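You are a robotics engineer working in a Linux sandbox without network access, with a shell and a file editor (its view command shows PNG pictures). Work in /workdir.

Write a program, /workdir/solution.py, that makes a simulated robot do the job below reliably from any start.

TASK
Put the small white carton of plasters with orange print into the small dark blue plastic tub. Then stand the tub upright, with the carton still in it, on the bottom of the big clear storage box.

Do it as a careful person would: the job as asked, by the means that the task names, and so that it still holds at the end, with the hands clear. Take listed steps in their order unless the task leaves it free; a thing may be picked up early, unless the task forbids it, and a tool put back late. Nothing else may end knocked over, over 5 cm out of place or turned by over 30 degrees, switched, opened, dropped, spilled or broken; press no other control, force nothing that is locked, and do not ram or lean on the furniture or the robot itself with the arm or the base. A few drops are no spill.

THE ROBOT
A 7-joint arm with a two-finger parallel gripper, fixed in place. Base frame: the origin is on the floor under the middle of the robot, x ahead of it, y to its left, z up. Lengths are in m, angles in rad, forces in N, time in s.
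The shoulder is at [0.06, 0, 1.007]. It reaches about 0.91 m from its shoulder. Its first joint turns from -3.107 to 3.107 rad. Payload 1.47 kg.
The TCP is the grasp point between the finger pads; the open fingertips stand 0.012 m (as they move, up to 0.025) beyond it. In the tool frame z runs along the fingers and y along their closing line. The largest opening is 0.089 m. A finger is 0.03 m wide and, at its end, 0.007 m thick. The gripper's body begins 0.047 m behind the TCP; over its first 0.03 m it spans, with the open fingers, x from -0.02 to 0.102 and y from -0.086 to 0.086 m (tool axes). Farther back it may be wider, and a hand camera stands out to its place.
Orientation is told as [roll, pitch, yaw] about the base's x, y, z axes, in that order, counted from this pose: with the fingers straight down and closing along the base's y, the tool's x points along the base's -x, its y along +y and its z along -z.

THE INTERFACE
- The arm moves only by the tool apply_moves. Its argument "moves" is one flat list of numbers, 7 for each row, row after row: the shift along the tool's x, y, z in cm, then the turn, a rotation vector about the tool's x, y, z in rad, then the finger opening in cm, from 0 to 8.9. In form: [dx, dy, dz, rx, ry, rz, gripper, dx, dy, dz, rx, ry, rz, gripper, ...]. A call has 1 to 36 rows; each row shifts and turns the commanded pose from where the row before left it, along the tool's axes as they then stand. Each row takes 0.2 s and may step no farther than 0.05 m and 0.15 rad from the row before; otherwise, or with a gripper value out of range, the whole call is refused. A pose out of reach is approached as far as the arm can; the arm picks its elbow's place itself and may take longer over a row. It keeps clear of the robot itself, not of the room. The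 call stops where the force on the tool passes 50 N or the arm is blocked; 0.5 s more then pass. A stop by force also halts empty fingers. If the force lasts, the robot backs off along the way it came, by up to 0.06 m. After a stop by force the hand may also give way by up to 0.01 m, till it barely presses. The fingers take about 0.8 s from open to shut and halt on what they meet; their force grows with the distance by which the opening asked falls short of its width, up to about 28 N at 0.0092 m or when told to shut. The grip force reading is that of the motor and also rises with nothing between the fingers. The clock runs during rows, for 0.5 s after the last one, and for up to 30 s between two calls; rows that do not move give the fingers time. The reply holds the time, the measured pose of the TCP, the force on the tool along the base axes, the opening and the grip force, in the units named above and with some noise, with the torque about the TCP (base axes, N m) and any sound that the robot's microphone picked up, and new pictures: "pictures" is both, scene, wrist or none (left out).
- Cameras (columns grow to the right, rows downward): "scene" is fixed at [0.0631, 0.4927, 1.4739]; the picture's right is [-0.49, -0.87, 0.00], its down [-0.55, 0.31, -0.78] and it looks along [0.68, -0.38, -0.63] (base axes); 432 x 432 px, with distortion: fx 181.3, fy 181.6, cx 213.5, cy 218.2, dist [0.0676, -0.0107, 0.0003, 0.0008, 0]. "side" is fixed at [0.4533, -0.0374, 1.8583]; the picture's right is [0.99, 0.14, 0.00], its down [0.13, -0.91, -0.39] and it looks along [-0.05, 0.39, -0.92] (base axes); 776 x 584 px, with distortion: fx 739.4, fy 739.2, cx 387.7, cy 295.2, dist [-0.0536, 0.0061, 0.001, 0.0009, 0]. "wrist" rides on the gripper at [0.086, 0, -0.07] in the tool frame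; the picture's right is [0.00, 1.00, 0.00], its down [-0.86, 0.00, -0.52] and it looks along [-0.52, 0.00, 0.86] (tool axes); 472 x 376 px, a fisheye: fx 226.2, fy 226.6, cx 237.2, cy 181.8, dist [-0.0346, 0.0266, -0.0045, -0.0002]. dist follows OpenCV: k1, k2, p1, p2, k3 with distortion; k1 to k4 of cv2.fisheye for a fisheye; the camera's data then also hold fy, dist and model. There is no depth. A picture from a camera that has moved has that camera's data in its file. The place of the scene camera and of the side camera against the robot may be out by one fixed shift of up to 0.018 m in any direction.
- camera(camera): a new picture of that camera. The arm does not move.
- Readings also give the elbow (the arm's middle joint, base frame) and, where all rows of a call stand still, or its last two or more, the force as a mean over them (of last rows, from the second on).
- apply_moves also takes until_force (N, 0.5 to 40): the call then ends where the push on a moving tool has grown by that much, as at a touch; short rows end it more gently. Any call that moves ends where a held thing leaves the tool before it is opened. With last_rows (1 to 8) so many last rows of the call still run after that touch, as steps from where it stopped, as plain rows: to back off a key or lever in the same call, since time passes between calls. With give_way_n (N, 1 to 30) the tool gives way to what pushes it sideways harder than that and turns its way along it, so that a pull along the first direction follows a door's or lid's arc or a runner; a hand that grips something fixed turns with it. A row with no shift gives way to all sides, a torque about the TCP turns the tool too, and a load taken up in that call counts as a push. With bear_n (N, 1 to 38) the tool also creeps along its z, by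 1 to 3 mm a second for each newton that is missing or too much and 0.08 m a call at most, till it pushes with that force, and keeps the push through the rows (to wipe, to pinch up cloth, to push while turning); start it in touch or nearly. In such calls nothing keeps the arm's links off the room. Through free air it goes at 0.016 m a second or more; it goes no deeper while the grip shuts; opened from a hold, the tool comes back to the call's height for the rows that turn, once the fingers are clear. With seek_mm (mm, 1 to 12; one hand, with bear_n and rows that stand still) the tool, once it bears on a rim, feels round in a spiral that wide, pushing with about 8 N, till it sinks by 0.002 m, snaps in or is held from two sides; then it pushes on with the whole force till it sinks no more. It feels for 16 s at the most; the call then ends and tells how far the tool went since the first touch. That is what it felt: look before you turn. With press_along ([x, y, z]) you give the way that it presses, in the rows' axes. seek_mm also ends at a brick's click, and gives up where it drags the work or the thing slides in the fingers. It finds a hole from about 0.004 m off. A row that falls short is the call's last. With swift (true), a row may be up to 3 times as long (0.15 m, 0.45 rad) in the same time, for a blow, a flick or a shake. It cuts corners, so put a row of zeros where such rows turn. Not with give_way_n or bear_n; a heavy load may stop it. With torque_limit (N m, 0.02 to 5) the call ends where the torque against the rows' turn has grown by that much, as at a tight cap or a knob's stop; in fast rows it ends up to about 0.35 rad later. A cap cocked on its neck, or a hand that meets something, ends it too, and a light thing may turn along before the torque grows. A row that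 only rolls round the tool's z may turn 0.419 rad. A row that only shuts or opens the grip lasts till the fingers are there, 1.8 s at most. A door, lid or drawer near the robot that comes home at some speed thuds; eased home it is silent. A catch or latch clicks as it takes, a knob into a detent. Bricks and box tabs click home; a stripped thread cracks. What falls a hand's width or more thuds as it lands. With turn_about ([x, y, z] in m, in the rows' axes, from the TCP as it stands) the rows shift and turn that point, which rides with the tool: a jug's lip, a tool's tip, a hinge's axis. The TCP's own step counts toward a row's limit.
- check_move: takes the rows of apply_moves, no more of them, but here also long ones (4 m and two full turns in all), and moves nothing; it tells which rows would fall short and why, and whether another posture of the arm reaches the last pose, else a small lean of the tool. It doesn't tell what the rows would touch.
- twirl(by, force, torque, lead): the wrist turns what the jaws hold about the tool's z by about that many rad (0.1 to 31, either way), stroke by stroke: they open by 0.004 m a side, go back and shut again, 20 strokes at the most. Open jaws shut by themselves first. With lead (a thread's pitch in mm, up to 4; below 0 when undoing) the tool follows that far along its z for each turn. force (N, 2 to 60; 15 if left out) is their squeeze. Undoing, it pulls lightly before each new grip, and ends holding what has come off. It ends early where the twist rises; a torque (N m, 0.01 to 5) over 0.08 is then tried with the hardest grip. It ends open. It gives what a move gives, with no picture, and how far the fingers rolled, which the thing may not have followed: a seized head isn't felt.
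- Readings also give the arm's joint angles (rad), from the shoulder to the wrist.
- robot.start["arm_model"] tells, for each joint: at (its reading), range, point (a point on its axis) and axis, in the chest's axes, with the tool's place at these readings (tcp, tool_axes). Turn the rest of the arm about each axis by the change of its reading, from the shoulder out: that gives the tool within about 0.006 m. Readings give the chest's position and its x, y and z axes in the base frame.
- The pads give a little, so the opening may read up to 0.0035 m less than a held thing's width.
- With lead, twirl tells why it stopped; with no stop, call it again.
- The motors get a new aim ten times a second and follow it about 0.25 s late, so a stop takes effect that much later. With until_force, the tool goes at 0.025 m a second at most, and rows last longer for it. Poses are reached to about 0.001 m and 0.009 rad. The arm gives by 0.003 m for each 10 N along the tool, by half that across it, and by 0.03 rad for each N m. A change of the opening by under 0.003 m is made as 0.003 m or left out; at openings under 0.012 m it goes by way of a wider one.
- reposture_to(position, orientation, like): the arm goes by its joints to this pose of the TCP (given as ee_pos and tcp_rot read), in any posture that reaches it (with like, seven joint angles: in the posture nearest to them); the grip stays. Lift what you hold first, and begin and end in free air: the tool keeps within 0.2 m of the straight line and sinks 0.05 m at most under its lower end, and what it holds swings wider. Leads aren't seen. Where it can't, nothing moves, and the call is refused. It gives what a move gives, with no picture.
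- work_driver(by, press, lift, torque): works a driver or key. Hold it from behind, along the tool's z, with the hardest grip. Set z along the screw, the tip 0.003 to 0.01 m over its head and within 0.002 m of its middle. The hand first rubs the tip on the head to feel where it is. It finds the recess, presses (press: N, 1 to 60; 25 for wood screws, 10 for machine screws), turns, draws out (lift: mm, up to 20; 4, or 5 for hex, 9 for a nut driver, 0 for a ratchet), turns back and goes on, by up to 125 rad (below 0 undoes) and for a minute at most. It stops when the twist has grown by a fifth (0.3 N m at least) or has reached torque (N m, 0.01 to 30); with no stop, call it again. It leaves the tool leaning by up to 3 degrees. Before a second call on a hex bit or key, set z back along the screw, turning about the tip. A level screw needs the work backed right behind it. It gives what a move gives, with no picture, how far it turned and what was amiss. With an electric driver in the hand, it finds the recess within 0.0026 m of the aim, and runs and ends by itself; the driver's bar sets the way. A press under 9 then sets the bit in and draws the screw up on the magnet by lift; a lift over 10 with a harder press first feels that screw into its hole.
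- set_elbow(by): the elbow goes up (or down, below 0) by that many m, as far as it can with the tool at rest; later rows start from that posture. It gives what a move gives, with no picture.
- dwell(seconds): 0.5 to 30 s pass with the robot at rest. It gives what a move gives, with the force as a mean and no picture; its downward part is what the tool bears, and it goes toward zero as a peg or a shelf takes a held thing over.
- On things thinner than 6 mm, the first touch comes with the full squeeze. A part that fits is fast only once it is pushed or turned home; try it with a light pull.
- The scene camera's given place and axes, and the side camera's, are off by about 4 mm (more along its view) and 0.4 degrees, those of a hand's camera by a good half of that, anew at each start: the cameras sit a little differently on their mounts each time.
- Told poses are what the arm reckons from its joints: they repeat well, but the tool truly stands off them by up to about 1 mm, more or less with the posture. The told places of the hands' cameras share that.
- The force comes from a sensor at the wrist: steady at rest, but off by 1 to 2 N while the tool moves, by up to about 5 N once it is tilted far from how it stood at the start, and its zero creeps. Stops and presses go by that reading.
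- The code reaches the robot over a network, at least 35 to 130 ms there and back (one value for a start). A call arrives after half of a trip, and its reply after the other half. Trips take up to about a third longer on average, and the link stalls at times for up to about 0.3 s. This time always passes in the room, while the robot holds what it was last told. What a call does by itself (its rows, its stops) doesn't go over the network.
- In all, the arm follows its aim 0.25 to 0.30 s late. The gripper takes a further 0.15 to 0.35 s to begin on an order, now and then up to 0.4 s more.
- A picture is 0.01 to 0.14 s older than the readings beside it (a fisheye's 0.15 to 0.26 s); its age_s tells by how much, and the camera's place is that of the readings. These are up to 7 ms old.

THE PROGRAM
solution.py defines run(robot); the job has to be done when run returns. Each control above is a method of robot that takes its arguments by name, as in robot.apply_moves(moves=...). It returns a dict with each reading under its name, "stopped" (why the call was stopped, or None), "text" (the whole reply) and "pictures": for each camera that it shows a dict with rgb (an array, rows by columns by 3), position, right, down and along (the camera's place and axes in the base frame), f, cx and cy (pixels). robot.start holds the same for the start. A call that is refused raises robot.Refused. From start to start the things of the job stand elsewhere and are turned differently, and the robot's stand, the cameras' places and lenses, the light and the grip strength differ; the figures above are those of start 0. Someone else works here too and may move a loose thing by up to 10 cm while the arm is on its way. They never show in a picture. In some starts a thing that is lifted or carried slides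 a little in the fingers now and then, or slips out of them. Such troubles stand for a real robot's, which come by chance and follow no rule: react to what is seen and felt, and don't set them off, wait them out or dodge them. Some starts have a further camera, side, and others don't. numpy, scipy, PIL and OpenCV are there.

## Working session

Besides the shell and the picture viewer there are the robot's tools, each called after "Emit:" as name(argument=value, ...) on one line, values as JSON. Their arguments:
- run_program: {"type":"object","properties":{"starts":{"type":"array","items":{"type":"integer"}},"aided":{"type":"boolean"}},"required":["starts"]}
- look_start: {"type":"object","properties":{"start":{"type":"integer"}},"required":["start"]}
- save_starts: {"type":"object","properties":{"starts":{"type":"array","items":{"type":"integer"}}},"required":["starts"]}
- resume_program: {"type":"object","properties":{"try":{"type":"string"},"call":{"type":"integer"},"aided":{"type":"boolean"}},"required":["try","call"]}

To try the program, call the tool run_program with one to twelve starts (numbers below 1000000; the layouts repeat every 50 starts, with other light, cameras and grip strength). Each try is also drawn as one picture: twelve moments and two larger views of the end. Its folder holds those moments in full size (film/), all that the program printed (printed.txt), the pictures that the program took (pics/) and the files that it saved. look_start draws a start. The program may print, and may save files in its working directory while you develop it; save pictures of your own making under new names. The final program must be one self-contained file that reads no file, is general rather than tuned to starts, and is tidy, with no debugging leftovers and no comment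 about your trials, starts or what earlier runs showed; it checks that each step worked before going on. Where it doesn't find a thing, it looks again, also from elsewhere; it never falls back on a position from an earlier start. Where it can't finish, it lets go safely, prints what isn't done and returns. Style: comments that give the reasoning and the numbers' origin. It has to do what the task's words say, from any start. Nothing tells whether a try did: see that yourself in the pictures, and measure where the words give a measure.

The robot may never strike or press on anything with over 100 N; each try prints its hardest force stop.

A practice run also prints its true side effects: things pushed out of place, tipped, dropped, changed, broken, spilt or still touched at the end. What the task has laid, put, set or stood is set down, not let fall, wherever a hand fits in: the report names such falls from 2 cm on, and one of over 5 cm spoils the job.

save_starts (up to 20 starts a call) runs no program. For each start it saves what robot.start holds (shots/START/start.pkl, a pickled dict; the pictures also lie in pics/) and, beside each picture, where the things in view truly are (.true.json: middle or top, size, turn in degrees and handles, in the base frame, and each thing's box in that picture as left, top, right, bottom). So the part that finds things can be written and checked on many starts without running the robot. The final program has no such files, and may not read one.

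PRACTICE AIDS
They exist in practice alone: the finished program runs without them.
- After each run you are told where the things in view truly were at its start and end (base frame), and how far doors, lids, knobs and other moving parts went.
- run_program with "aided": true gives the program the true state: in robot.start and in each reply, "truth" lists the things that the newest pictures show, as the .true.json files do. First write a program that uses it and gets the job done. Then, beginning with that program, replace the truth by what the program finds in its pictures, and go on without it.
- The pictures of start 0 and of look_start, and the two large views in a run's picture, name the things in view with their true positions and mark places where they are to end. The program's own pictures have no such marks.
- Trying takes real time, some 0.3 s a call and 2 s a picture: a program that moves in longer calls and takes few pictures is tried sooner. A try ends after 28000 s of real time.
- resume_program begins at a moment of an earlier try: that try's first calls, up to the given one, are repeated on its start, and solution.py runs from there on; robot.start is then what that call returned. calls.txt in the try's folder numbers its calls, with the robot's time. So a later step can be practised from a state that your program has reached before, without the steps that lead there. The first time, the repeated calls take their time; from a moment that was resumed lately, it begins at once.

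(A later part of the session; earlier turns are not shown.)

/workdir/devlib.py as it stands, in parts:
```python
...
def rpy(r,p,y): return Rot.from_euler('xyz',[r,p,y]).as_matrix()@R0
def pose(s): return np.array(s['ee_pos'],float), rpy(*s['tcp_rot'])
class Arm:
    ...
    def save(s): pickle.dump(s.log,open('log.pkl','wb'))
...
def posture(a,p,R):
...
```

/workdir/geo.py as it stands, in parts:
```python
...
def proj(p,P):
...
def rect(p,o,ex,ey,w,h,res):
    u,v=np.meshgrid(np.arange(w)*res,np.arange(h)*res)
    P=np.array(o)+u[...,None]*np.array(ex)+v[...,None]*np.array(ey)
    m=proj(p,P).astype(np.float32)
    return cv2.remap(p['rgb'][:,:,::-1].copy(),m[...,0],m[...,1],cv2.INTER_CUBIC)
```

Emit:
run_program(starts=[0])

```text
start 0: the program ran to its end; ended at 34 s after 25 calls; force stops 0; side effects: none; picture: runs/004_start0/film.png
truly, at the start (base frame, m): box of plasters middle [0.347, 0.288, 0.812], turned 177.0 degrees; small plastic tub middle [0.54, 0.282, 0.805], turned -4.0 degrees; storage box top [0.597, 0.499, 0.764], turned -1.0 degrees; face mask middle [0.427, 0.043, 0.782], its own corners [[0.51, 0.034, 0.782], [0.403, -0.041, 0.779], [0.358, 0.108, 0.779], [0.493, 0.077, 0.785]], 100% lying open; face mask middle [0.356, 0.053, 0.761], its own corners [[0.293, 0.029, 0.751], [0.412, -0.015, 0.765], [0.391, 0.139, 0.764], [0.287, 0.059, 0.734]], 100% lying open; face mask middle [0.458, 0.065, 0.775], its own corners [[0.397, 0.031, 0.771], [0.534, 0.023, 0.768], [0.48, 0.155, 0.786], [0.381, 0.063, 0.772]], 100% lying open; face mask middle [0.545, 0.071, 0.78], its own corners [[0.538, 0.139, 0.778], [0.619, 0.027, 0.778], [0.477, 0.007, 0.774], [0.518, 0.14, 0.782]], 100% lying open; face mask middle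 [0.389, 0.156, 0.774], its own corners [[0.314, 0.155, 0.761], [0.429, 0.23, 0.772], [0.458, 0.091, 0.788], [0.324, 0.13, 0.764]], 100% lying open; face mask middle [0.498, 0.143, 0.763], its own corners [[0.501, 0.219, 0.761], [0.581, 0.114, 0.761], [0.43, 0.076, 0.766], [0.472, 0.216, 0.761]], 100% lying open; face mask middle [0.471, 0.17, 0.772], its own corners [[0.535, 0.21, 0.762], [0.402, 0.222, 0.761], [0.454, 0.076, 0.772], [0.541, 0.192, 0.782]], 100% lying open; face mask middle [0.579, 0.074, 0.776], its own corners [[0.513, 0.108, 0.786], [0.566, -0.011, 0.761], [0.67, 0.101, 0.786], [0.523, 0.129, 0.782]], 100% lying open; face mask middle [0.674, 0.039, 0.794], its own corners [[0.732, 0.07, 0.796], [0.676, -0.042, 0.768], [0.584, 0.062, 0.801], [0.715, 0.108, 0.798]], 100% lying open; face mask middle [0.527, 0.127, 0.771], its own corners [[0.454, 0.118, 0.767], [0.57, 0.202, 0.779], [0.593, 0.061, 0.766], [0.46, 0.094, 0.767]], 100% lying open; face mask middle [0.665, 0.12, 0.796], its own corners [[0.743, 0.093, 0.794], [0.624, 0.046, 0.781], [0.61, 0.199, 0.807], [0.735, 0.128, 0.797]], 100% lying open; face mask middle [0.557, 0.121, 0.765], its own corners [[0.536, 0.049, 0.764], [0.64, 0.139, 0.765], [0.513, 0.205, 0.762], [0.511, 0.063, 0.766]], 100% lying open; face mask middle [0.669, 0.039, 0.781], its own corners [[0.614, 0.088, 0.793], [0.65, -0.042, 0.763], [0.761, 0.045, 0.779], [0.645, 0.102, 0.8]], 100% lying open
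truly, at the end (base frame, m): box of plasters middle [0.347, 0.288, 0.812], turned 177.0 degrees; small plastic tub middle [0.54, 0.282, 0.805], turned -4.0 degrees; storage box top [0.597, 0.499, 0.764], turned -1.0 degrees; face mask middle [0.389, 0.156, 0.774], its own corners [[0.314, 0.155, 0.761], [0.429, 0.23, 0.772], [0.458, 0.091, 0.788], [0.324, 0.13, 0.764]], 100% lying open; face mask middle [0.471, 0.17, 0.772], its own corners [[0.535, 0.21, 0.762], [0.402, 0.222, 0.761], [0.454, 0.076, 0.772], [0.541, 0.192, 0.782]], 100% lying open; face mask middle [0.458, 0.065, 0.775], its own corners [[0.397, 0.031, 0.771], [0.534, 0.023, 0.768], [0.48, 0.155, 0.786], [0.381, 0.063, 0.772]], 100% lying open; face mask middle [0.498, 0.143, 0.763], its own corners [[0.501, 0.219, 0.761], [0.581, 0.114, 0.761], [0.43, 0.076, 0.766], [0.472, 0.216, 0.761]], 100% lying open; face mask middle [0.427, 0.043, 0.782], its own corners [[0.51, 0.034, 0.782], [0.403, -0.041, 0.779], [0.358, 0.108, 0.779], [0.493, 0.077, 0.785]], 100% lying open; face mask middle [0.527, 0.127, 0.771], its own corners [[0.454, 0.118, 0.767], [0.57, 0.202, 0.779], [0.593, 0.061, 0.766], [0.46, 0.094, 0.767]], 100% lying open; face mask middle [0.356, 0.053, 0.761], its own corners [[0.293, 0.029, 0.751], [0.412, -0.015, 0.765], [0.391, 0.139, 0.764], [0.287, 0.059, 0.734]], 100% lying open; face mask middle [0.545, 0.071, 0.78], its own corners [[0.538, 0.139, 0.778], [0.619, 0.027, 0.778], [0.477, 0.007, 0.774], [0.518, 0.14, 0.782]], 100% lying open; face mask middle [0.557, 0.121, 0.765], its own corners [[0.536, 0.049, 0.764], [0.64, 0.139, 0.765], [0.513, 0.205, 0.762], [0.511, 0.063, 0.766]], 100% lying open; face mask middle [0.665, 0.12, 0.796], its own corners [[0.743, 0.093, 0.794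], [0.624, 0.046, 0.781], [0.61, 0.199, 0.807], [0.735, 0.128, 0.797]], 100% lying open; face mask middle [0.579, 0.074, 0.776], its own corners [[0.513, 0.108, 0.786], [0.566, -0.011, 0.761], [0.67, 0.101, 0.786], [0.523, 0.129, 0.782]], 100% lying open; left box latch middle [0.35, 0.502, 0.972], turned to 150.1 degrees (shut 0.0, open 150.0); face mask middle [0.674, 0.039, 0.794], its own corners [[0.732, 0.07, 0.796], [0.676, -0.042, 0.768], [0.584, 0.062, 0.801], [0.715, 0.108, 0.798]], 100% lying open
truly, parts that move: left box latch turns from 0 (shut) to 150 (open) degrees: 150.1 at the start, 150.1 to 150.1 on the way, 150.1 at the end
a turn about the tool's z of: [1.222, -5.061] | chest position: [0.0, 0.0001, 1.0069] | chest axes: [[1.0, 0.0, 0.0], [0.0, 1.0, 0.0], [0.0, 0.0, 1.0]]
go [0.54 0.2  0.92] -> time_s: 26.4 | ee_pos: [0.5397, 0.1996, 0.9195] | tcp_rot: [0.0, -0.602, 1.574] | ft_force: [-0.3, 0.5, 0.3] | moment: [-0.08, -0.01, -0.03] | width: 0.0887 | grasp_force: 0.1 | joint angles: [0.344, 0.162, -0.162, 2.08, 0.791, 0.949, 1.26] | elbow: [0.1551, 0.0249, 1.288] | joints allow a turn about the tool's z of: [1.745, -4.363] | chest position: [0.0, 0.0001, 1.0069] | chest axes: [[1.0, 0.0, 0.0], [0.0, 1.0, 0.0], [0.0, 0.0, 1.0]]
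go [0.54 0.2  1.05] -> time_s: 28.6 | ee_pos: [0.5395, 0.1993, 1.0499] | tcp_rot: [0.0, 0.196, 1.566] | ft_force: [-0.1, -0.1, 0.2] | moment: [0.02, -0.01, 0.01] | width: 0.0887 | grasp_force: 0.0 | joint angles: [0.579, 0.215, -0.122, 1.532, -0.15, 1.485, 2.054] | elbow: [0.1579, 0.057, 1.282] | joints allow a turn about the tool's z of: [1.047, -5.061] | chest position: [0.0, 0.0002, 1.0069] | chest axes: [[1.0, 0.0001, 0.0], [-0.0001, 1.0, 0.0], [0.0, 0.0, 1.0]]
go [0.36 0.23 0.92] -> time_s: 30.6 | ee_pos: [0.3602, 0.2288, 0.9199] | tcp_rot: [-0.002, -0.299, 1.574] | ft_force: [-0.6, 0.3, 0.2] | moment: [-0.05, -0.06, -0.03] | width: 0.0887 | grasp_force: 0.1 | joint angles: [0.717, -0.361, -0.176, 2.595, 0.279, 0.764, 1.925] | elbow: [0.025, -0.0431, 1.2988] | joints allow a turn about the tool's z of: [1.222, -5.934] | chest position: [0.0, 0.0001, 1.0069] | chest axes: [[1.0, 0.0, 0.0], [0.0, 1.0, 0.0], [0.0, 0.0, 1.0]]
go [0.36 0.23 1.  ] -> time_s: 32.5 | ee_pos: [0.3606, 0.2312, 1.0004] | tcp_rot: [-0.001, 0.293, 1.573] | ft_force: [-0.3, -0.3, -0.6] | moment: [0.02, -0.04, 0.0] | width: 0.0887 | grasp_force: 0.0 | joint angles: [0.661, -0.162, 0.115, 2.103, -0.194, 1.41, 2.393] | elbow: [0.059, 0.0071, 1.305] | joints allow a turn about the tool's z of: [0.698, -5.411] | chest position: [0.0, 0.0001, 1.0069] | chest axes: [[1.0, 0.0, 0.0], [0.0, 1.0, 0.0], [0.0, 0.0, 1.0]]
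go [0.45 0.15 1.1 ] -> time_s: 34.1 | ee_pos: [0.4499, 0.1504, 1.0994] | tcp_rot: [0.003, 0.012, 1.571] | ft_force: [-0.1, 0.5, -0.1] | moment: [-0.06, -0.02, 0.0] | width: 0.0887 | grasp_force: 0.1 | joint angles: [0.513, -0.195, -0.122, 1.868, -0.033, 1.477, 1.965] | elbow: [0.0583, -0.0079, 1.3051] | joints allow a turn about the tool's z of: [1.047, -5.061] | chest position: [0.0, 0.0001, 1.0069] | chest axes: [[1.0, -0.0001, 0.0], [0.0001, 1.0, 0.0], [0.0, 0.0, 1.0]]
```

```bash
cd /workdir; python3 - <<'E'
import pickle,cv2,numpy as np
L=pickle.load(open('/workdir/runs/004_start0/log.pkl','rb'))
ims=[o['pictures'][c]['rgb'][:,:,::-1].copy() for t,c,o in L if c=='wrist']
for im,l in zip(ims,L): cv2.putText(im,l[0],(3,15),0,0.5,(0,255,255),1)
ims=ims[:2]+ims[3:]
cv2.imwrite('/workdir/v/b.png',np.vstack([np.hstack(ims[0:3]),np.hstack(ims[3:6]),np.hstack(ims[6:9])]))
E
```

```text
(no output)
```

View /workdir/v/b.png

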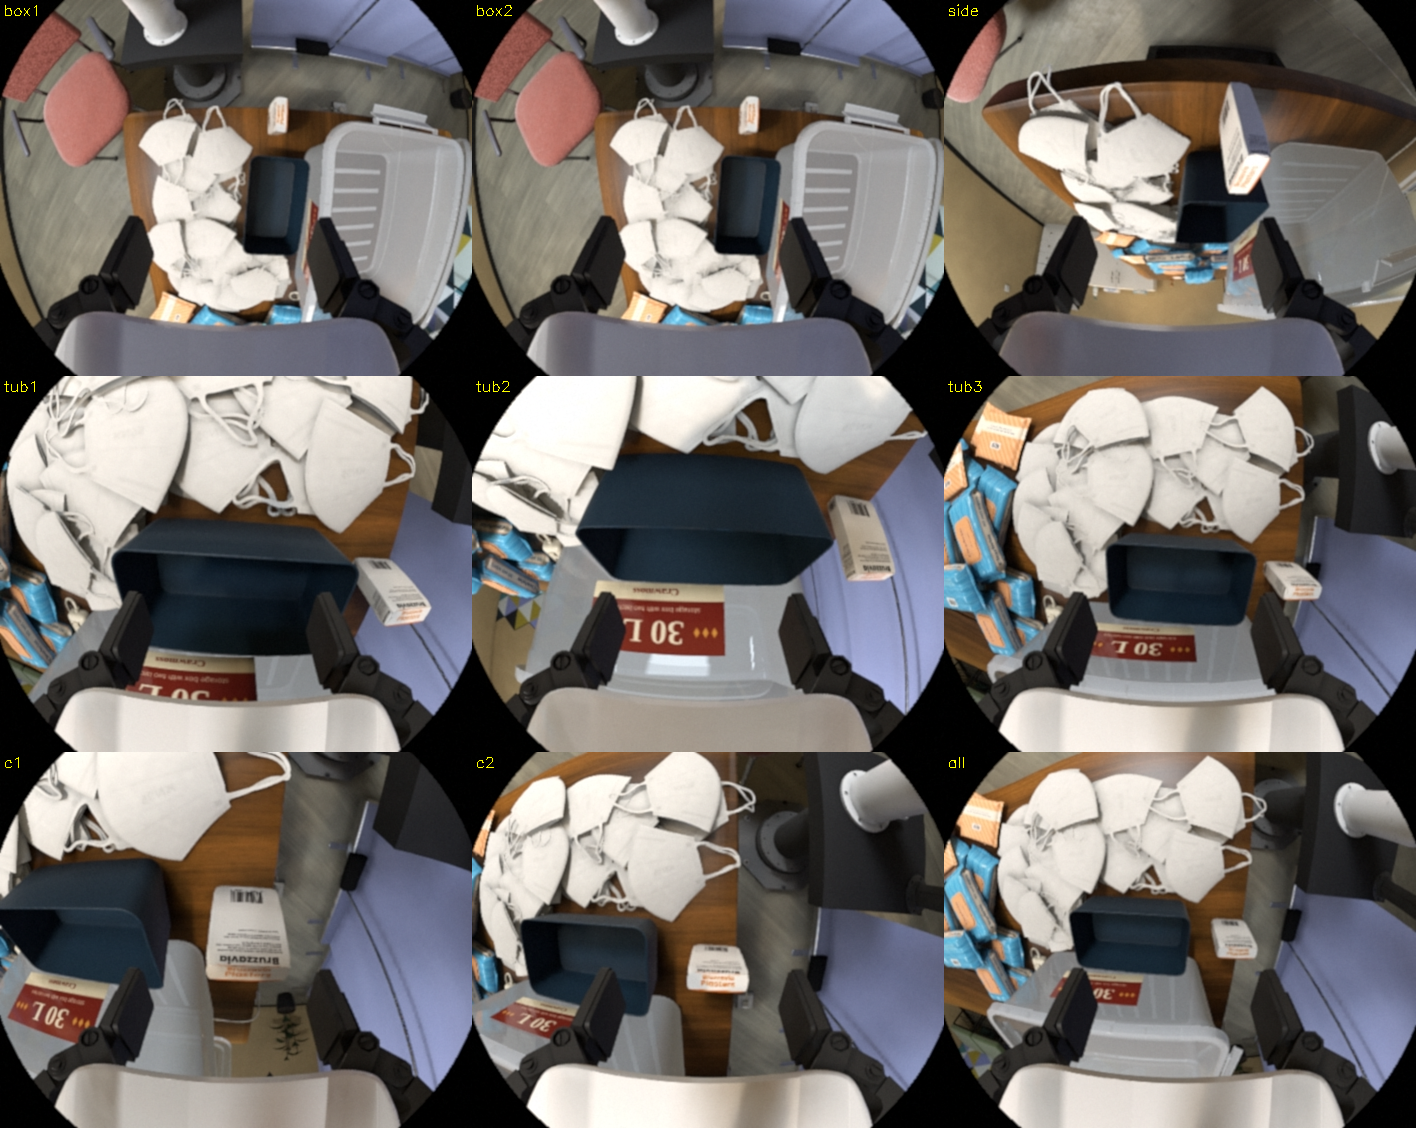

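```bash
cd /workdir; sed -n 2,4p runs/004_start0/printed.txt | sed 's/ft_force.*joint angles/J/; s/chest pos.*//' | cut -c1-330; cat >> geo.py <<'E'
def rrect(a,b,r,z,n=8,m=10):
    P=[]
    for k,(sx,sy) in enumerate([(1,1),(-1,1),(-1,-1),(1,-1)]):
        t=np.linspace(k*np.pi/2,(k+1)*np.pi/2,n); P+=list(np.c_[sx*(a-r)+r*np.cos(t),sy*(b-r)+r*np.sin(t),np.full(n,z)])
    P=np.array(P); Q=[]
    for i in range(len(P)):
        j=(i+1)%len(P); k=m if (i%n==n-1) else 1
        Q+=[P[i]+(P[j]-P[i])*s/k for s in range(k)]
    return np.array(Q)
def place(P,c,yaw): return P@Rot.from_euler('z',yaw,degrees=True).as_matrix().T+np.array(c)
def draw(p,curves,sc=3,gamma=0.6,crop=True):
    im=(255*(p['rgb'][:,:,::-1]/255.)**gamma).astype(np.uint8); im=cv2.resize(im,None,fx=sc,fy=sc,interpolation=cv2.INTER_CUBIC); A=[]
    for P,col in curves:
        uv=(proj(p,P)+0.5)*sc-0.5; A.append(uv)
        for q in uv: cv2.circle(im,(int(round(q[0])),int(round(q[1]))),1,col,-1)
    A=np.vstack(A); lo=np.maximum(A.min(0)-30,0).astype(int); hi=(A.max(0)+30).astype(int)
    return im[lo[1]:hi[1],lo[0]:hi[0]] if crop else im
def tile(ims,W=1500):
    rows=[];cur=[];w=0
    for im in ims:
        if w+im.shape[1]>W and cur: rows.append(cur);cur=[];w=0
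        cur.append(im);w+=im.shape[1]
    rows.append(cur); W=max(sum(i.shape[1] for i in r) for r in rows); out=[]
    for r in rows:
        M=np.zeros((max(i.shape[0] for i in r),W,3),np.uint8);x=0
        for i in r: M[:i.shape[0],x:x+i.shape[1]]=i;x+=i.shape[1]
        out.append(M)
    return np.vstack(out)
E
python3 - <<'E'
import sys; sys.path.insert(0,'/workdir')
from geo import *
L={t:o['pictures'][c] for t,c,o in pickle.load(open('/workdir/runs/004_start0/log.pkl','rb'))}
tub=[(place(rrect(.1075,.0635,.02,.091),[.54,.282,.76],-4),(0,255,0)),(place(rrect(.097,.053,.018,.0),[.54,.282,.76],-4),(0,0,255))]
ims=[draw(L[t],tub,sc) for t,sc in [('tub1',2.6),('tub2',2.6),('tub3',4),('box1',4),('side',4)]]
cv2.imwrite('/workdir/v/a.png',tile(ims))
E
```

```text
go [0.45 0.15 1.2 ] -> time_s: 4.2 | ee_pos: [0.4498, 0.1498, 1.2001] | tcp_rot: [0.0, 0.394, 0.0] | J: [0.552, 0.321, -0.396, 0.932, 0.241, 2.292, -2.868] | elbow: [0.189, 0.0551, 1.2701] | joints allow a turn about the tool's z of: [6.283, -0.175] | 
go [0.59 0.5  1.2 ] -> time_s: 6.5 | ee_pos: [0.4683, 0.1946, 1.1996] | tcp_rot: [0.005, 0.405, 0.0] | J: [0.433, 0.632, -0.314, 0.419, 0.405, 2.487, -2.724] | elbow: [0.2599, 0.0751, 1.214] | out of reach, approached as far as the arm can: row 2 (row 2: the arm is stretched; short by 0.027 m and 0.0 rad) | joints allow a turn a
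go [0.65 0.5  1.1 ] -> time_s: 7.6 | ee_pos: [0.4689, 0.1966, 1.1982] | tcp_rot: [0.005, 0.407, 0.0] | J: [0.426, 0.644, -0.298, 0.398, 0.403, 2.491, -2.714] | elbow: [0.263, 0.0749, 1.2111] | out of reach, approached as far as the arm can: row 1 (row 1: the arm is stretched; short by 0.034 m and 0.0 rad) | joints allow a turn a
```

View /workdir/v/a.png

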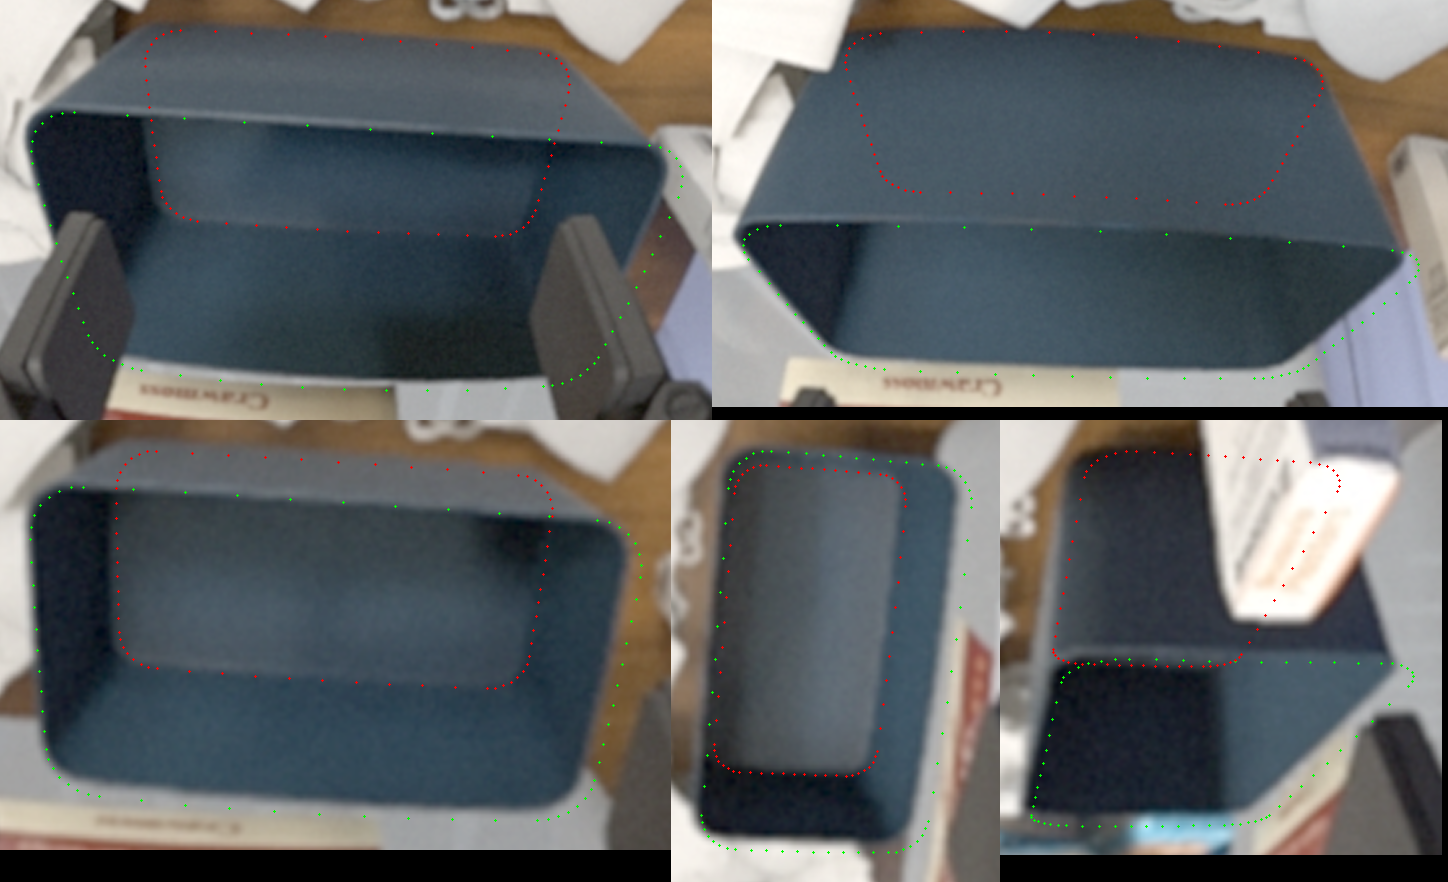

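```bash
cd /workdir; python3 - <<'E'
import sys; sys.path.insert(0,'/workdir')
from geo import *
def S(i): return pickle.load(open(f'/workdir/shots/{i}/start.pkl','rb'))['pictures']['wrist']
def box(c): 
    c=[*c,.76]
    return [(place(rrect(.238,.177,.06,.245,m=20),c,-1),(0,255,0)),(place(rrect(.222,.161,.045,.245,m=20),c,-1),(255,0,0)),(place(rrect(.175,.122,.04,.0,m=20),c,-1),(0,0,255))]
ims=[draw(S(i),box(c),sc,1.0) for i,c,sc in [(8,(.497,.449),2.6),(38,(.497,.449),2.6),(1,(.547,.499),2.6),(13,(.497,.449),2.6)]]
cv2.imwrite('/workdir/v/a.png',tile(ims))
E
```

```text
(no output)
```

View /workdir/v/a.png

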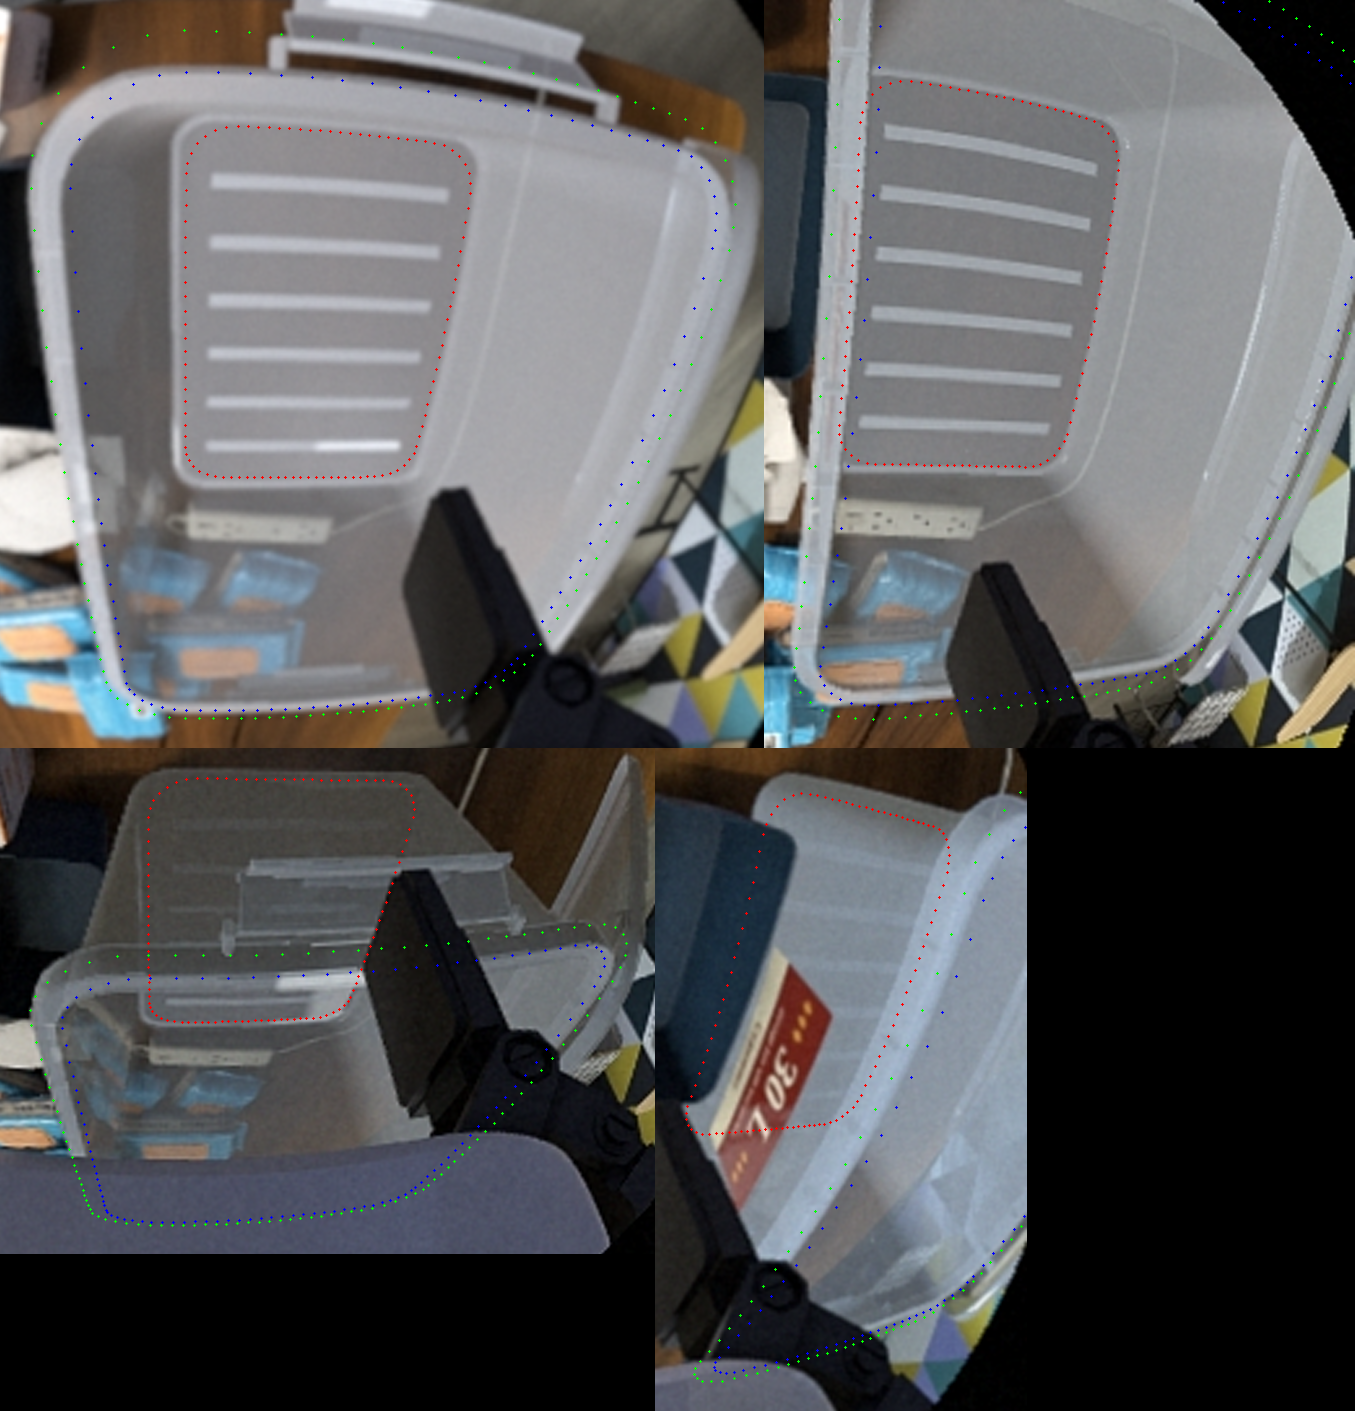

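```bash
cd /workdir; cat >> geo.py <<'E'
import json,glob
def truth(i):
    T={}
    for f in glob.glob(f'/workdir/shots/{i}/pics/*.true.json'):
        for t in json.load(open(f))['things']:
            if t['name']!='face mask': T[t['name']]=t
    return T
def shot(i): return pickle.load(open(f'/workdir/shots/{i}/start.pkl','rb'))
E
python3 - <<'E'
import sys; sys.path.insert(0,'/workdir')
from geo import *
out=[]
for z,cam in [(1.003,'side'),(0.765,'side'),(1.003,'wrist'),(0.765,'wrist')]:
    A=[]
    for i in range(40):
        T=truth(i); b=T['storage box']; c=np.array(b.get('centre',b.get('top')))[:2]; s=shot(i)
        p=s['pictures'][cam]
        if cam=='wrist' and not(abs(p['position'][1]-c[1])<0.2 and p['position'][0]>c[0]-0.33): continue
        Rz=Rot.from_euler('z',-1,degrees=True).as_matrix()
        im=rect(p,np.r_[c,z]+Rz@[-.28,.21,0],Rz[:,0],-Rz[:,1],700,525,0.0008).astype(float)
        A.append(im/np.median(im[200:300,300:400])*130)
    im=np.clip(np.median(A,0),0,255).astype(np.uint8)
    for k in range(-5,6):
        cv2.line(im,(int(350+k*62.5),255),(int(350+k*62.5),270),(0,255,0),1); cv2.line(im,(343,int(262.5+k*62.5)),(357,int(262.5+k*62.5)),(0,255,0),1)
    out.append(im)
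    g=np.median(A,0).mean(2)
    if z<0.9:
        pr=g[230:295].mean(0); from scipy.signal import find_peaks
        print(cam,'ribs x',np.round((find_peaks(cv2.blur(pr[None],(9,1))[0],prominence=6)[0]-350)*0.0008,4))
cv2.imwrite('/workdir/v/a.png',tile(out))
E
```

```text
side ribs x [-0.1264 -0.0744 -0.0224  0.0296  0.0808  0.1328  0.244 ]
wrist ribs x [-0.24   -0.204  -0.1752 -0.1312 -0.0808 -0.0296  0.0224  0.0736  0.1256
  0.1728  0.2576]
```

View /workdir/v/a.png

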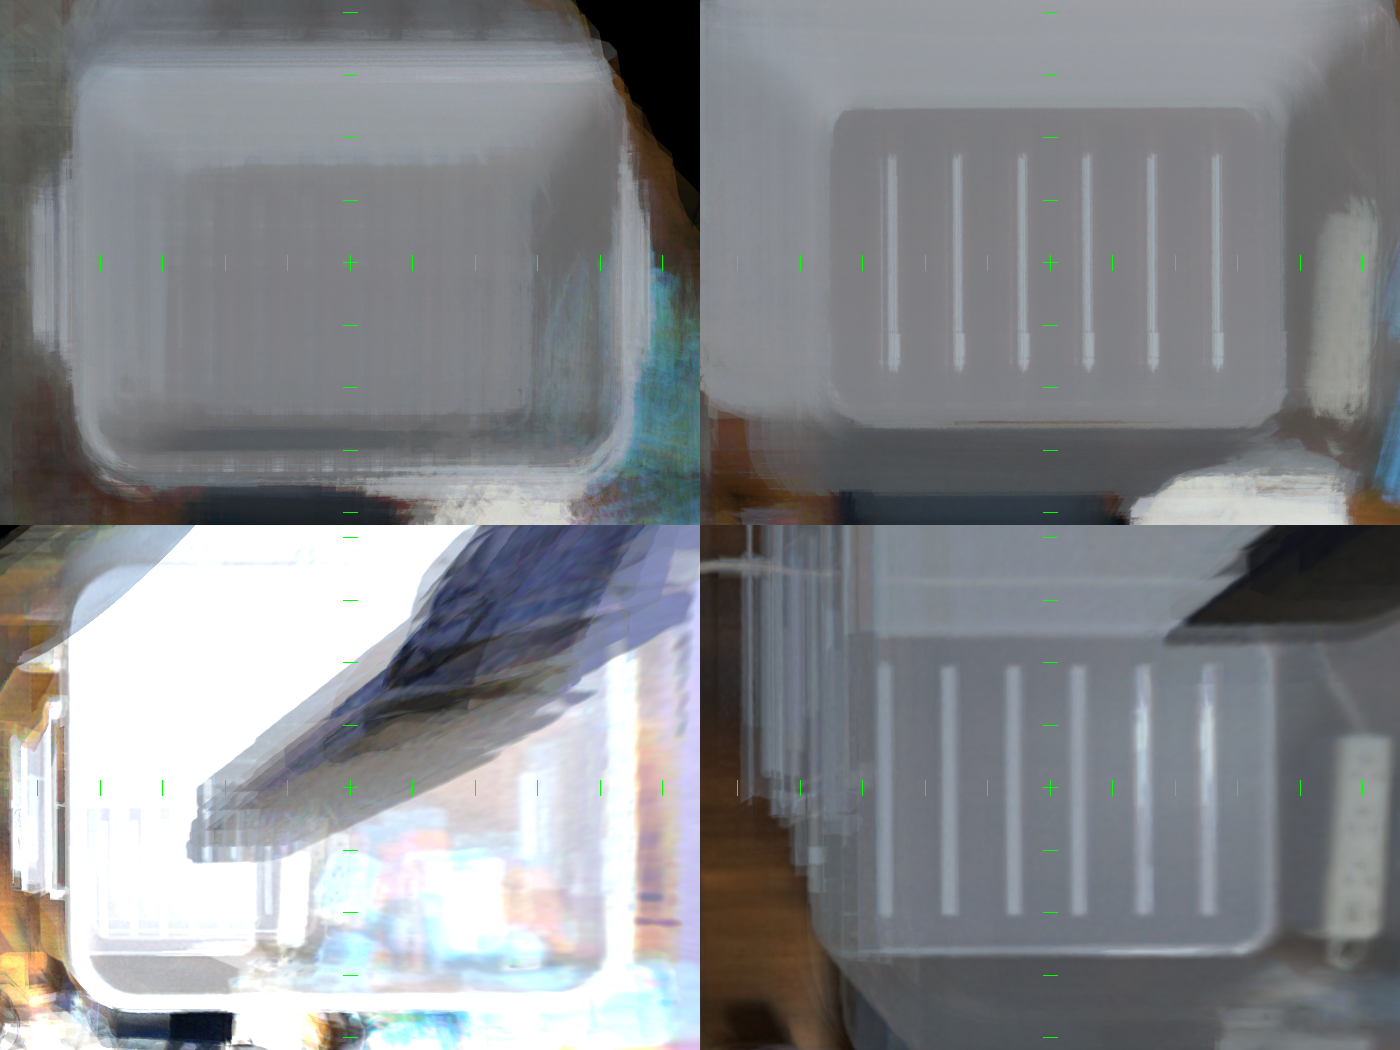

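```bash
cd /workdir; cat > exp3.py <<'E'
LOG=open('log.txt','w')
def say(*a): print(*a,file=LOG,flush=True)
def brief(s): 
    t=[l for l in s['text'].split('\n') if not l.startswith(('chest','elbow','joints allow'))]
    return ' | '.join(t)
class A2(Arm):
    def path(s,tag,way,step=0.03,**kw):
        p0,Ra=pose(s.s); P=[(p0,Ra)]
        for p,R in way:
            p=np.array(p,float); pa,Ra=P[-1]; rv=Rot.from_matrix(Ra.T@R).as_rotvec()
            n=max(1,int(np.ceil(1.5*max(np.linalg.norm(p-pa)/step,np.linalg.norm(rv)/0.14))))
            for i in range(1,n+1):
                u=i/n; u=u*u*(3-2*u); P.append((pa+(p-pa)*u,Ra@Rot.from_rotvec(rv*u).as_matrix()))
        rows=[[*(a[1].T@(b[0]-a[0])*100),*Rot.from_matrix(a[1].T@b[1]).as_rotvec(),s.g] for a,b in zip(P,P[1:])]
        for k in range(0,len(rows),36):
            s.s=s.r.apply_moves(moves=[float(v) for r in rows[k:k+36] for v in r],pictures='none',**kw)
            if s.s['stopped']: break
        say(tag,np.round(way[-1][0],4),'STOP:',s.s['stopped'],brief(s.s)); return s.s['stopped']
    def grip(s,g):
        s.g=g; s.s=s.r.apply_moves(moves=[0,0,0,0,0,0,g],pictures='none'); say('grip',g,brief(s.s))
    def see(s,tag):
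        o=s.cam('wrist',tag); T={t['name']:t for t in o['truth']}
        for n in ('box of plasters','small plastic tub'):
            if n in T: say('   ',tag,n,T[n]['centre'],T[n]['yaw'],T[n]['tilt'],T[n]['foot_top_z'])
        s.T.update(T); return s.T
def run(robot):
    a=A2(robot); a.T={t['name']:t for t in robot.start['truth']}
    T=a.T; say('start',[(n,T[n]['centre'],T[n]['yaw']) for n in ('box of plasters','small plastic tub')])
    try: job(a)
    finally: a.save()
def job(a):
    T=a.T; tub=np.array(T['small plastic tub']['centre'])
    posture(a,[tub[0]-0.03,tub[1]-0.03,1.12],rpy(0,0,0)); T=a.see('over')
    for k in range(2):
        c=np.array(T['box of plasters']['centre']); yaw=np.radians((T['box of plasters']['yaw']+90)%180-90)
        R=rpy(0,-0.3,yaw); g=c+[0,0,0.0525-0.022]-0.006*np.array([np.cos(yaw),np.sin(yaw),0]); a.g=5.0
        if k==0: a.path('toward',[([g[0]-0.01,g[1]-0.06,1.05],R)])
        a.path('pre',[(g-0.07*R[:,2]+[0,-0.01,0],R)]); T=a.see('pre')
    a.path('down',[(g-0.04*R[:,2],R),(g,R)],step=0.015,until_force=5)
    a.grip(1.5); a.see('held')
    tub=np.array(T['small plastic tub']['centre']); ty=np.radians(T['small plastic tub']['yaw']); Rt=Rot.from_euler('z',ty).as_matrix()
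    R2=rpy(0,-0.3,ty+0.12); e=tub+Rt@[0.03,-0.033,0]; e[2]=g[2]+0.105; f=tub+Rt@[0.035,-0.017,0]; f[2]=g[2]+0.006
    if a.path('lift',[(g+[-0.01,-0.01,0.03],R),([g[0]-0.01,e[1],e[2]],R)],step=0.02): a.see('lost'); return
    a.see('lifted')
    if a.path('carry',[(e,R2)],step=0.02): a.see('lost'); return
    a.see('entry')
    if a.path('lower',[(f+[0,0,0.012],R2)],step=0.02,until_force=5): a.see('lost'); return
    a.path('touch',[(f-[0,0,0.01],R2)],step=0.003,until_force=2); a.see('down')
    a.grip(3.8); a.see('free')
    a.path('up',[(f+[0,-0.005,0.05],R2),(e+[-0.03,-0.04,0.0],R2)]); T=a.see('put')
    tub=np.array(T['small plastic tub']['centre']); ty=np.radians(T['small plastic tub']['yaw']); Rt=Rot.from_euler('z',ty).as_matrix()
    R3=Rt@rpy(0.09,0,0); h=tub+Rt@[-0.025,-0.059,0]; h[2]=0.851-0.01; a.g=3.5
    a.path('pre2',[(h-0.06*R3[:,2],R3)]); a.see('pre2')
    a.path('down2',[(h,R3)],step=0.015,until_force=5); a.grip(0); a.see('held2')
    if a.path('lift2',[(h+[0,-0.012,0.05],R3),(h+[0,-0.05,0.12],R3)],step=0.02): a.see('lost'); return
    a.see('lifted2')
    b=tub+[0.057,0.217,0]; d=np.array([b[0]-0.07,b[1]-0.055,h[2]+0.004]); top=1.115
    if a.path('raise',[([h[0],h[1]-0.05,top],R3)],step=0.025): a.see('lost'); return
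    a.see('raised')
    if a.path('over',[([d[0],d[1]-0.04,top],R3)],step=0.025): a.see('lost'); return
    a.see('overbox')
    if a.path('in',[([d[0],d[1],1.0],R3),(d+[0,0,0.015],R3)],step=0.025): a.see('lost'); return
    a.path('touch2',[(d-[0,0,0.015],R3)],step=0.003,until_force=2); a.see('down2')
    a.grip(2.0); a.path('out',[(d-0.06*R3[:,2],R3),([d[0],d[1],1.08],R3)]); a.see('end')
E
sed -i "s/    print('rep',best.*//" devlib.py; cat devlib.py exp3.py > solution.py
```

```text
(no output)
```

Emit:
run_program(starts=[1,2], aided=true)

```text
start 1: the program ran to its end; ended at 59 s after 38 calls; force stops 0; side effects: none; picture: runs/005_start1/film.png
truly, at the start (base frame, m): box of plasters middle [0.328, 0.272, 0.812], turned -175.0 degrees; small plastic tub middle [0.49, 0.282, 0.805], turned -4.0 degrees; storage box top [0.547, 0.499, 0.764], turned -1.0 degrees; left box latch middle [0.3, 0.502, 0.972], turned to 150.1 degrees (shut 0.0, open 150.0); face mask middle [0.339, 0.156, 0.774], its own corners [[0.264, 0.155, 0.761], [0.379, 0.23, 0.772], [0.408, 0.091, 0.788], [0.274, 0.13, 0.764]], 100% lying open; storage box middle [0.547, 0.499, 0.882], turned -1.0 degrees
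truly, at the end (base frame, m): box of plasters middle [0.545, 0.488, 0.819], turned -176.0 degrees; small plastic tub middle [0.506, 0.504, 0.809], turned -4.0 degrees; storage box top [0.547, 0.499, 0.764], turned -1.0 degrees; left box latch middle [0.3, 0.502, 0.972], turned to 150.1 degrees (shut 0.0, open 150.0); storage box middle [0.547, 0.499, 0.882], turned -1.0 degrees; right box latch middle [0.787, 0.496, 0.968], turned to 176.0 degrees (shut 0.0, open 150.0); storage box lid middle [0.551, 0.753, 0.907], turned -1.0 degrees; face mask middle [0.68, 0.249, 0.787], its own corners [[0.737, 0.202, 0.78], [0.675, 0.333, 0.804], [0.593, 0.217, 0.787], [0.73, 0.193, 0.782]], 100% lying open; face mask middle [0.654, 0.247, 0.762], its own corners [[0.599, 0.193, 0.761], [0.621, 0.329, 0.765], [0.748, 0.24, 0.762], [0.63, 0.172, 0.761]], 100% lying open; face mask middle [0.687, 0.27, 0.802], its own corners [[0.616, 0.301, 0.8], [0.697, 0.185, 0.811], [0.776, 0.303, 0.789], [0.64, 0.326, 0.803]], 100% lying open; power strip switch middle [0.768, 0.396, 0.787], turned to -12.0 degrees (shut -12.0, open 12.0); face mask middle [0.728, 0.262, 0.776], its own corners [[0.738, 0.192, 0.781], [0.643, 0.282, 0.788], [0.786, 0.334, 0.761], [0.761, 0.193, 0.779]], 100% lying open; face mask middle [0.629, 0.2, 0.767], its own corners [[0.583, 0.138, 0.767], [0.718, 0.188, 0.765], [0.599, 0.288, 0.766], [0.565, 0.152, 0.77]], 100% lying open; face mask middle [0.653, 0.212, 0.794], its own corners [[0.652, 0.285, 0.799], [0.569, 0.188, 0.797], [0.718, 0.143, 0.793], [0.674, 0.285, 0.796]], 100% lying open; face mask middle [0.742, 0.269, 0.768], its own corners [[0.814, 0.254, 0.761], [0.718, 0.351, 0.766], [0.662, 0.22, 0.781], [0.801, 0.221, 0.765]], 100% lying open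; face mask middle [0.339, 0.156, 0.774], its own corners [[0.264, 0.155, 0.761], [0.379, 0.23, 0.772], [0.408, 0.091, 0.788], [0.274, 0.13, 0.764]], 100% lying open
truly, parts that move: left box latch turns from 0 (shut) to 150 (open) degrees: 150.1 at the start, 150.1 to 150.1 on the way, 150.1 at the end; right box latch turns from 0 (shut) to 150 (open) degrees: 176 at the start, 176 to 176 on the way, 176 at the end; power strip switch turns from -12 (shut) to 12 (open) degrees: -12 at the start, -12 to -12 on the way, -12 at the end

start 2: the program ran to its end; ended at 59 s after 38 calls; force stops 0; side effects: none; picture: runs/005_start2/film.png
truly, at the start (base frame, m): box of plasters middle [0.367, 0.217, 0.812], turned 172.0 degrees; small plastic tub middle [0.54, 0.232, 0.805], turned -4.0 degrees; storage box top [0.597, 0.449, 0.764], turned -1.0 degrees; left box latch middle [0.35, 0.452, 0.972], turned to 150.1 degrees (shut 0.0, open 150.0)
truly, at the end (base frame, m): box of plasters middle [0.597, 0.435, 0.819], turned -177.0 degrees; small plastic tub middle [0.556, 0.453, 0.809], turned -4.0 degrees; storage box top [0.597, 0.449, 0.764], turned -1.0 degrees; left box latch middle [0.35, 0.452, 0.972], turned to 150.1 degrees (shut 0.0, open 150.0); storage box middle [0.597, 0.449, 0.882], turned -1.0 degrees; right box latch middle [0.837, 0.446, 0.968], turned to 176.0 degrees (shut 0.0, open 150.0); storage box lid middle [0.601, 0.703, 0.907], turned -1.0 degrees; face mask middle [0.73, 0.199, 0.787], its own corners [[0.787, 0.152, 0.78], [0.725, 0.283, 0.804], [0.643, 0.167, 0.787], [0.78, 0.143, 0.782]], 100% lying open; face mask middle [0.704, 0.197, 0.762], its own corners [[0.649, 0.143, 0.761],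 [0.671, 0.279, 0.765], [0.798, 0.19, 0.762], [0.68, 0.122, 0.761]], 100% lying open; face mask middle [0.737, 0.22, 0.802], its own corners [[0.666, 0.251, 0.8], [0.747, 0.135, 0.811], [0.826, 0.253, 0.789], [0.69, 0.276, 0.803]], 100% lying open; power strip switch middle [0.818, 0.346, 0.787], turned to -12.0 degrees (shut -12.0, open 12.0); face mask middle [0.778, 0.212, 0.776], its own corners [[0.788, 0.142, 0.781], [0.693, 0.232, 0.788], [0.836, 0.284, 0.761], [0.811, 0.143, 0.779]], 100% lying open; face mask middle [0.679, 0.15, 0.767], its own corners [[0.633, 0.088, 0.767], [0.768, 0.138, 0.765], [0.649, 0.238, 0.766], [0.615, 0.102, 0.77]], 100% lying open; face mask middle [0.792, 0.219, 0.768], its own corners [[0.864, 0.204, 0.761], [0.768, 0.301, 0.766], [0.712, 0.17, 0.781], [0.851, 0.171, 0.765]], 100% lying open; face mask middle [0.703, 0.162, 0.794], its own corners [[0.702, 0.235, 0.799], [0.619, 0.138, 0.797], [0.768, 0.093, 0.793], [0.724, 0.235, 0.796]], 100% lying open; power strip middle [0.823, 0.406, 0.773], turned -5.0 degrees
truly, parts that move: left box latch turns from 0 (shut) to 150 (open) degrees: 150.1 at the start, 150.1 to 150.1 on the way, 150.1 at the end; right box latch turns from 0 (shut) to 150 (open) degrees: 176 at the start, 176 to 176 on the way, 176 at the end; power strip switch turns from -12 (shut) to 12 (open) degrees: -12 at the start, -12 to -12 on the way, -12 at the end
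```

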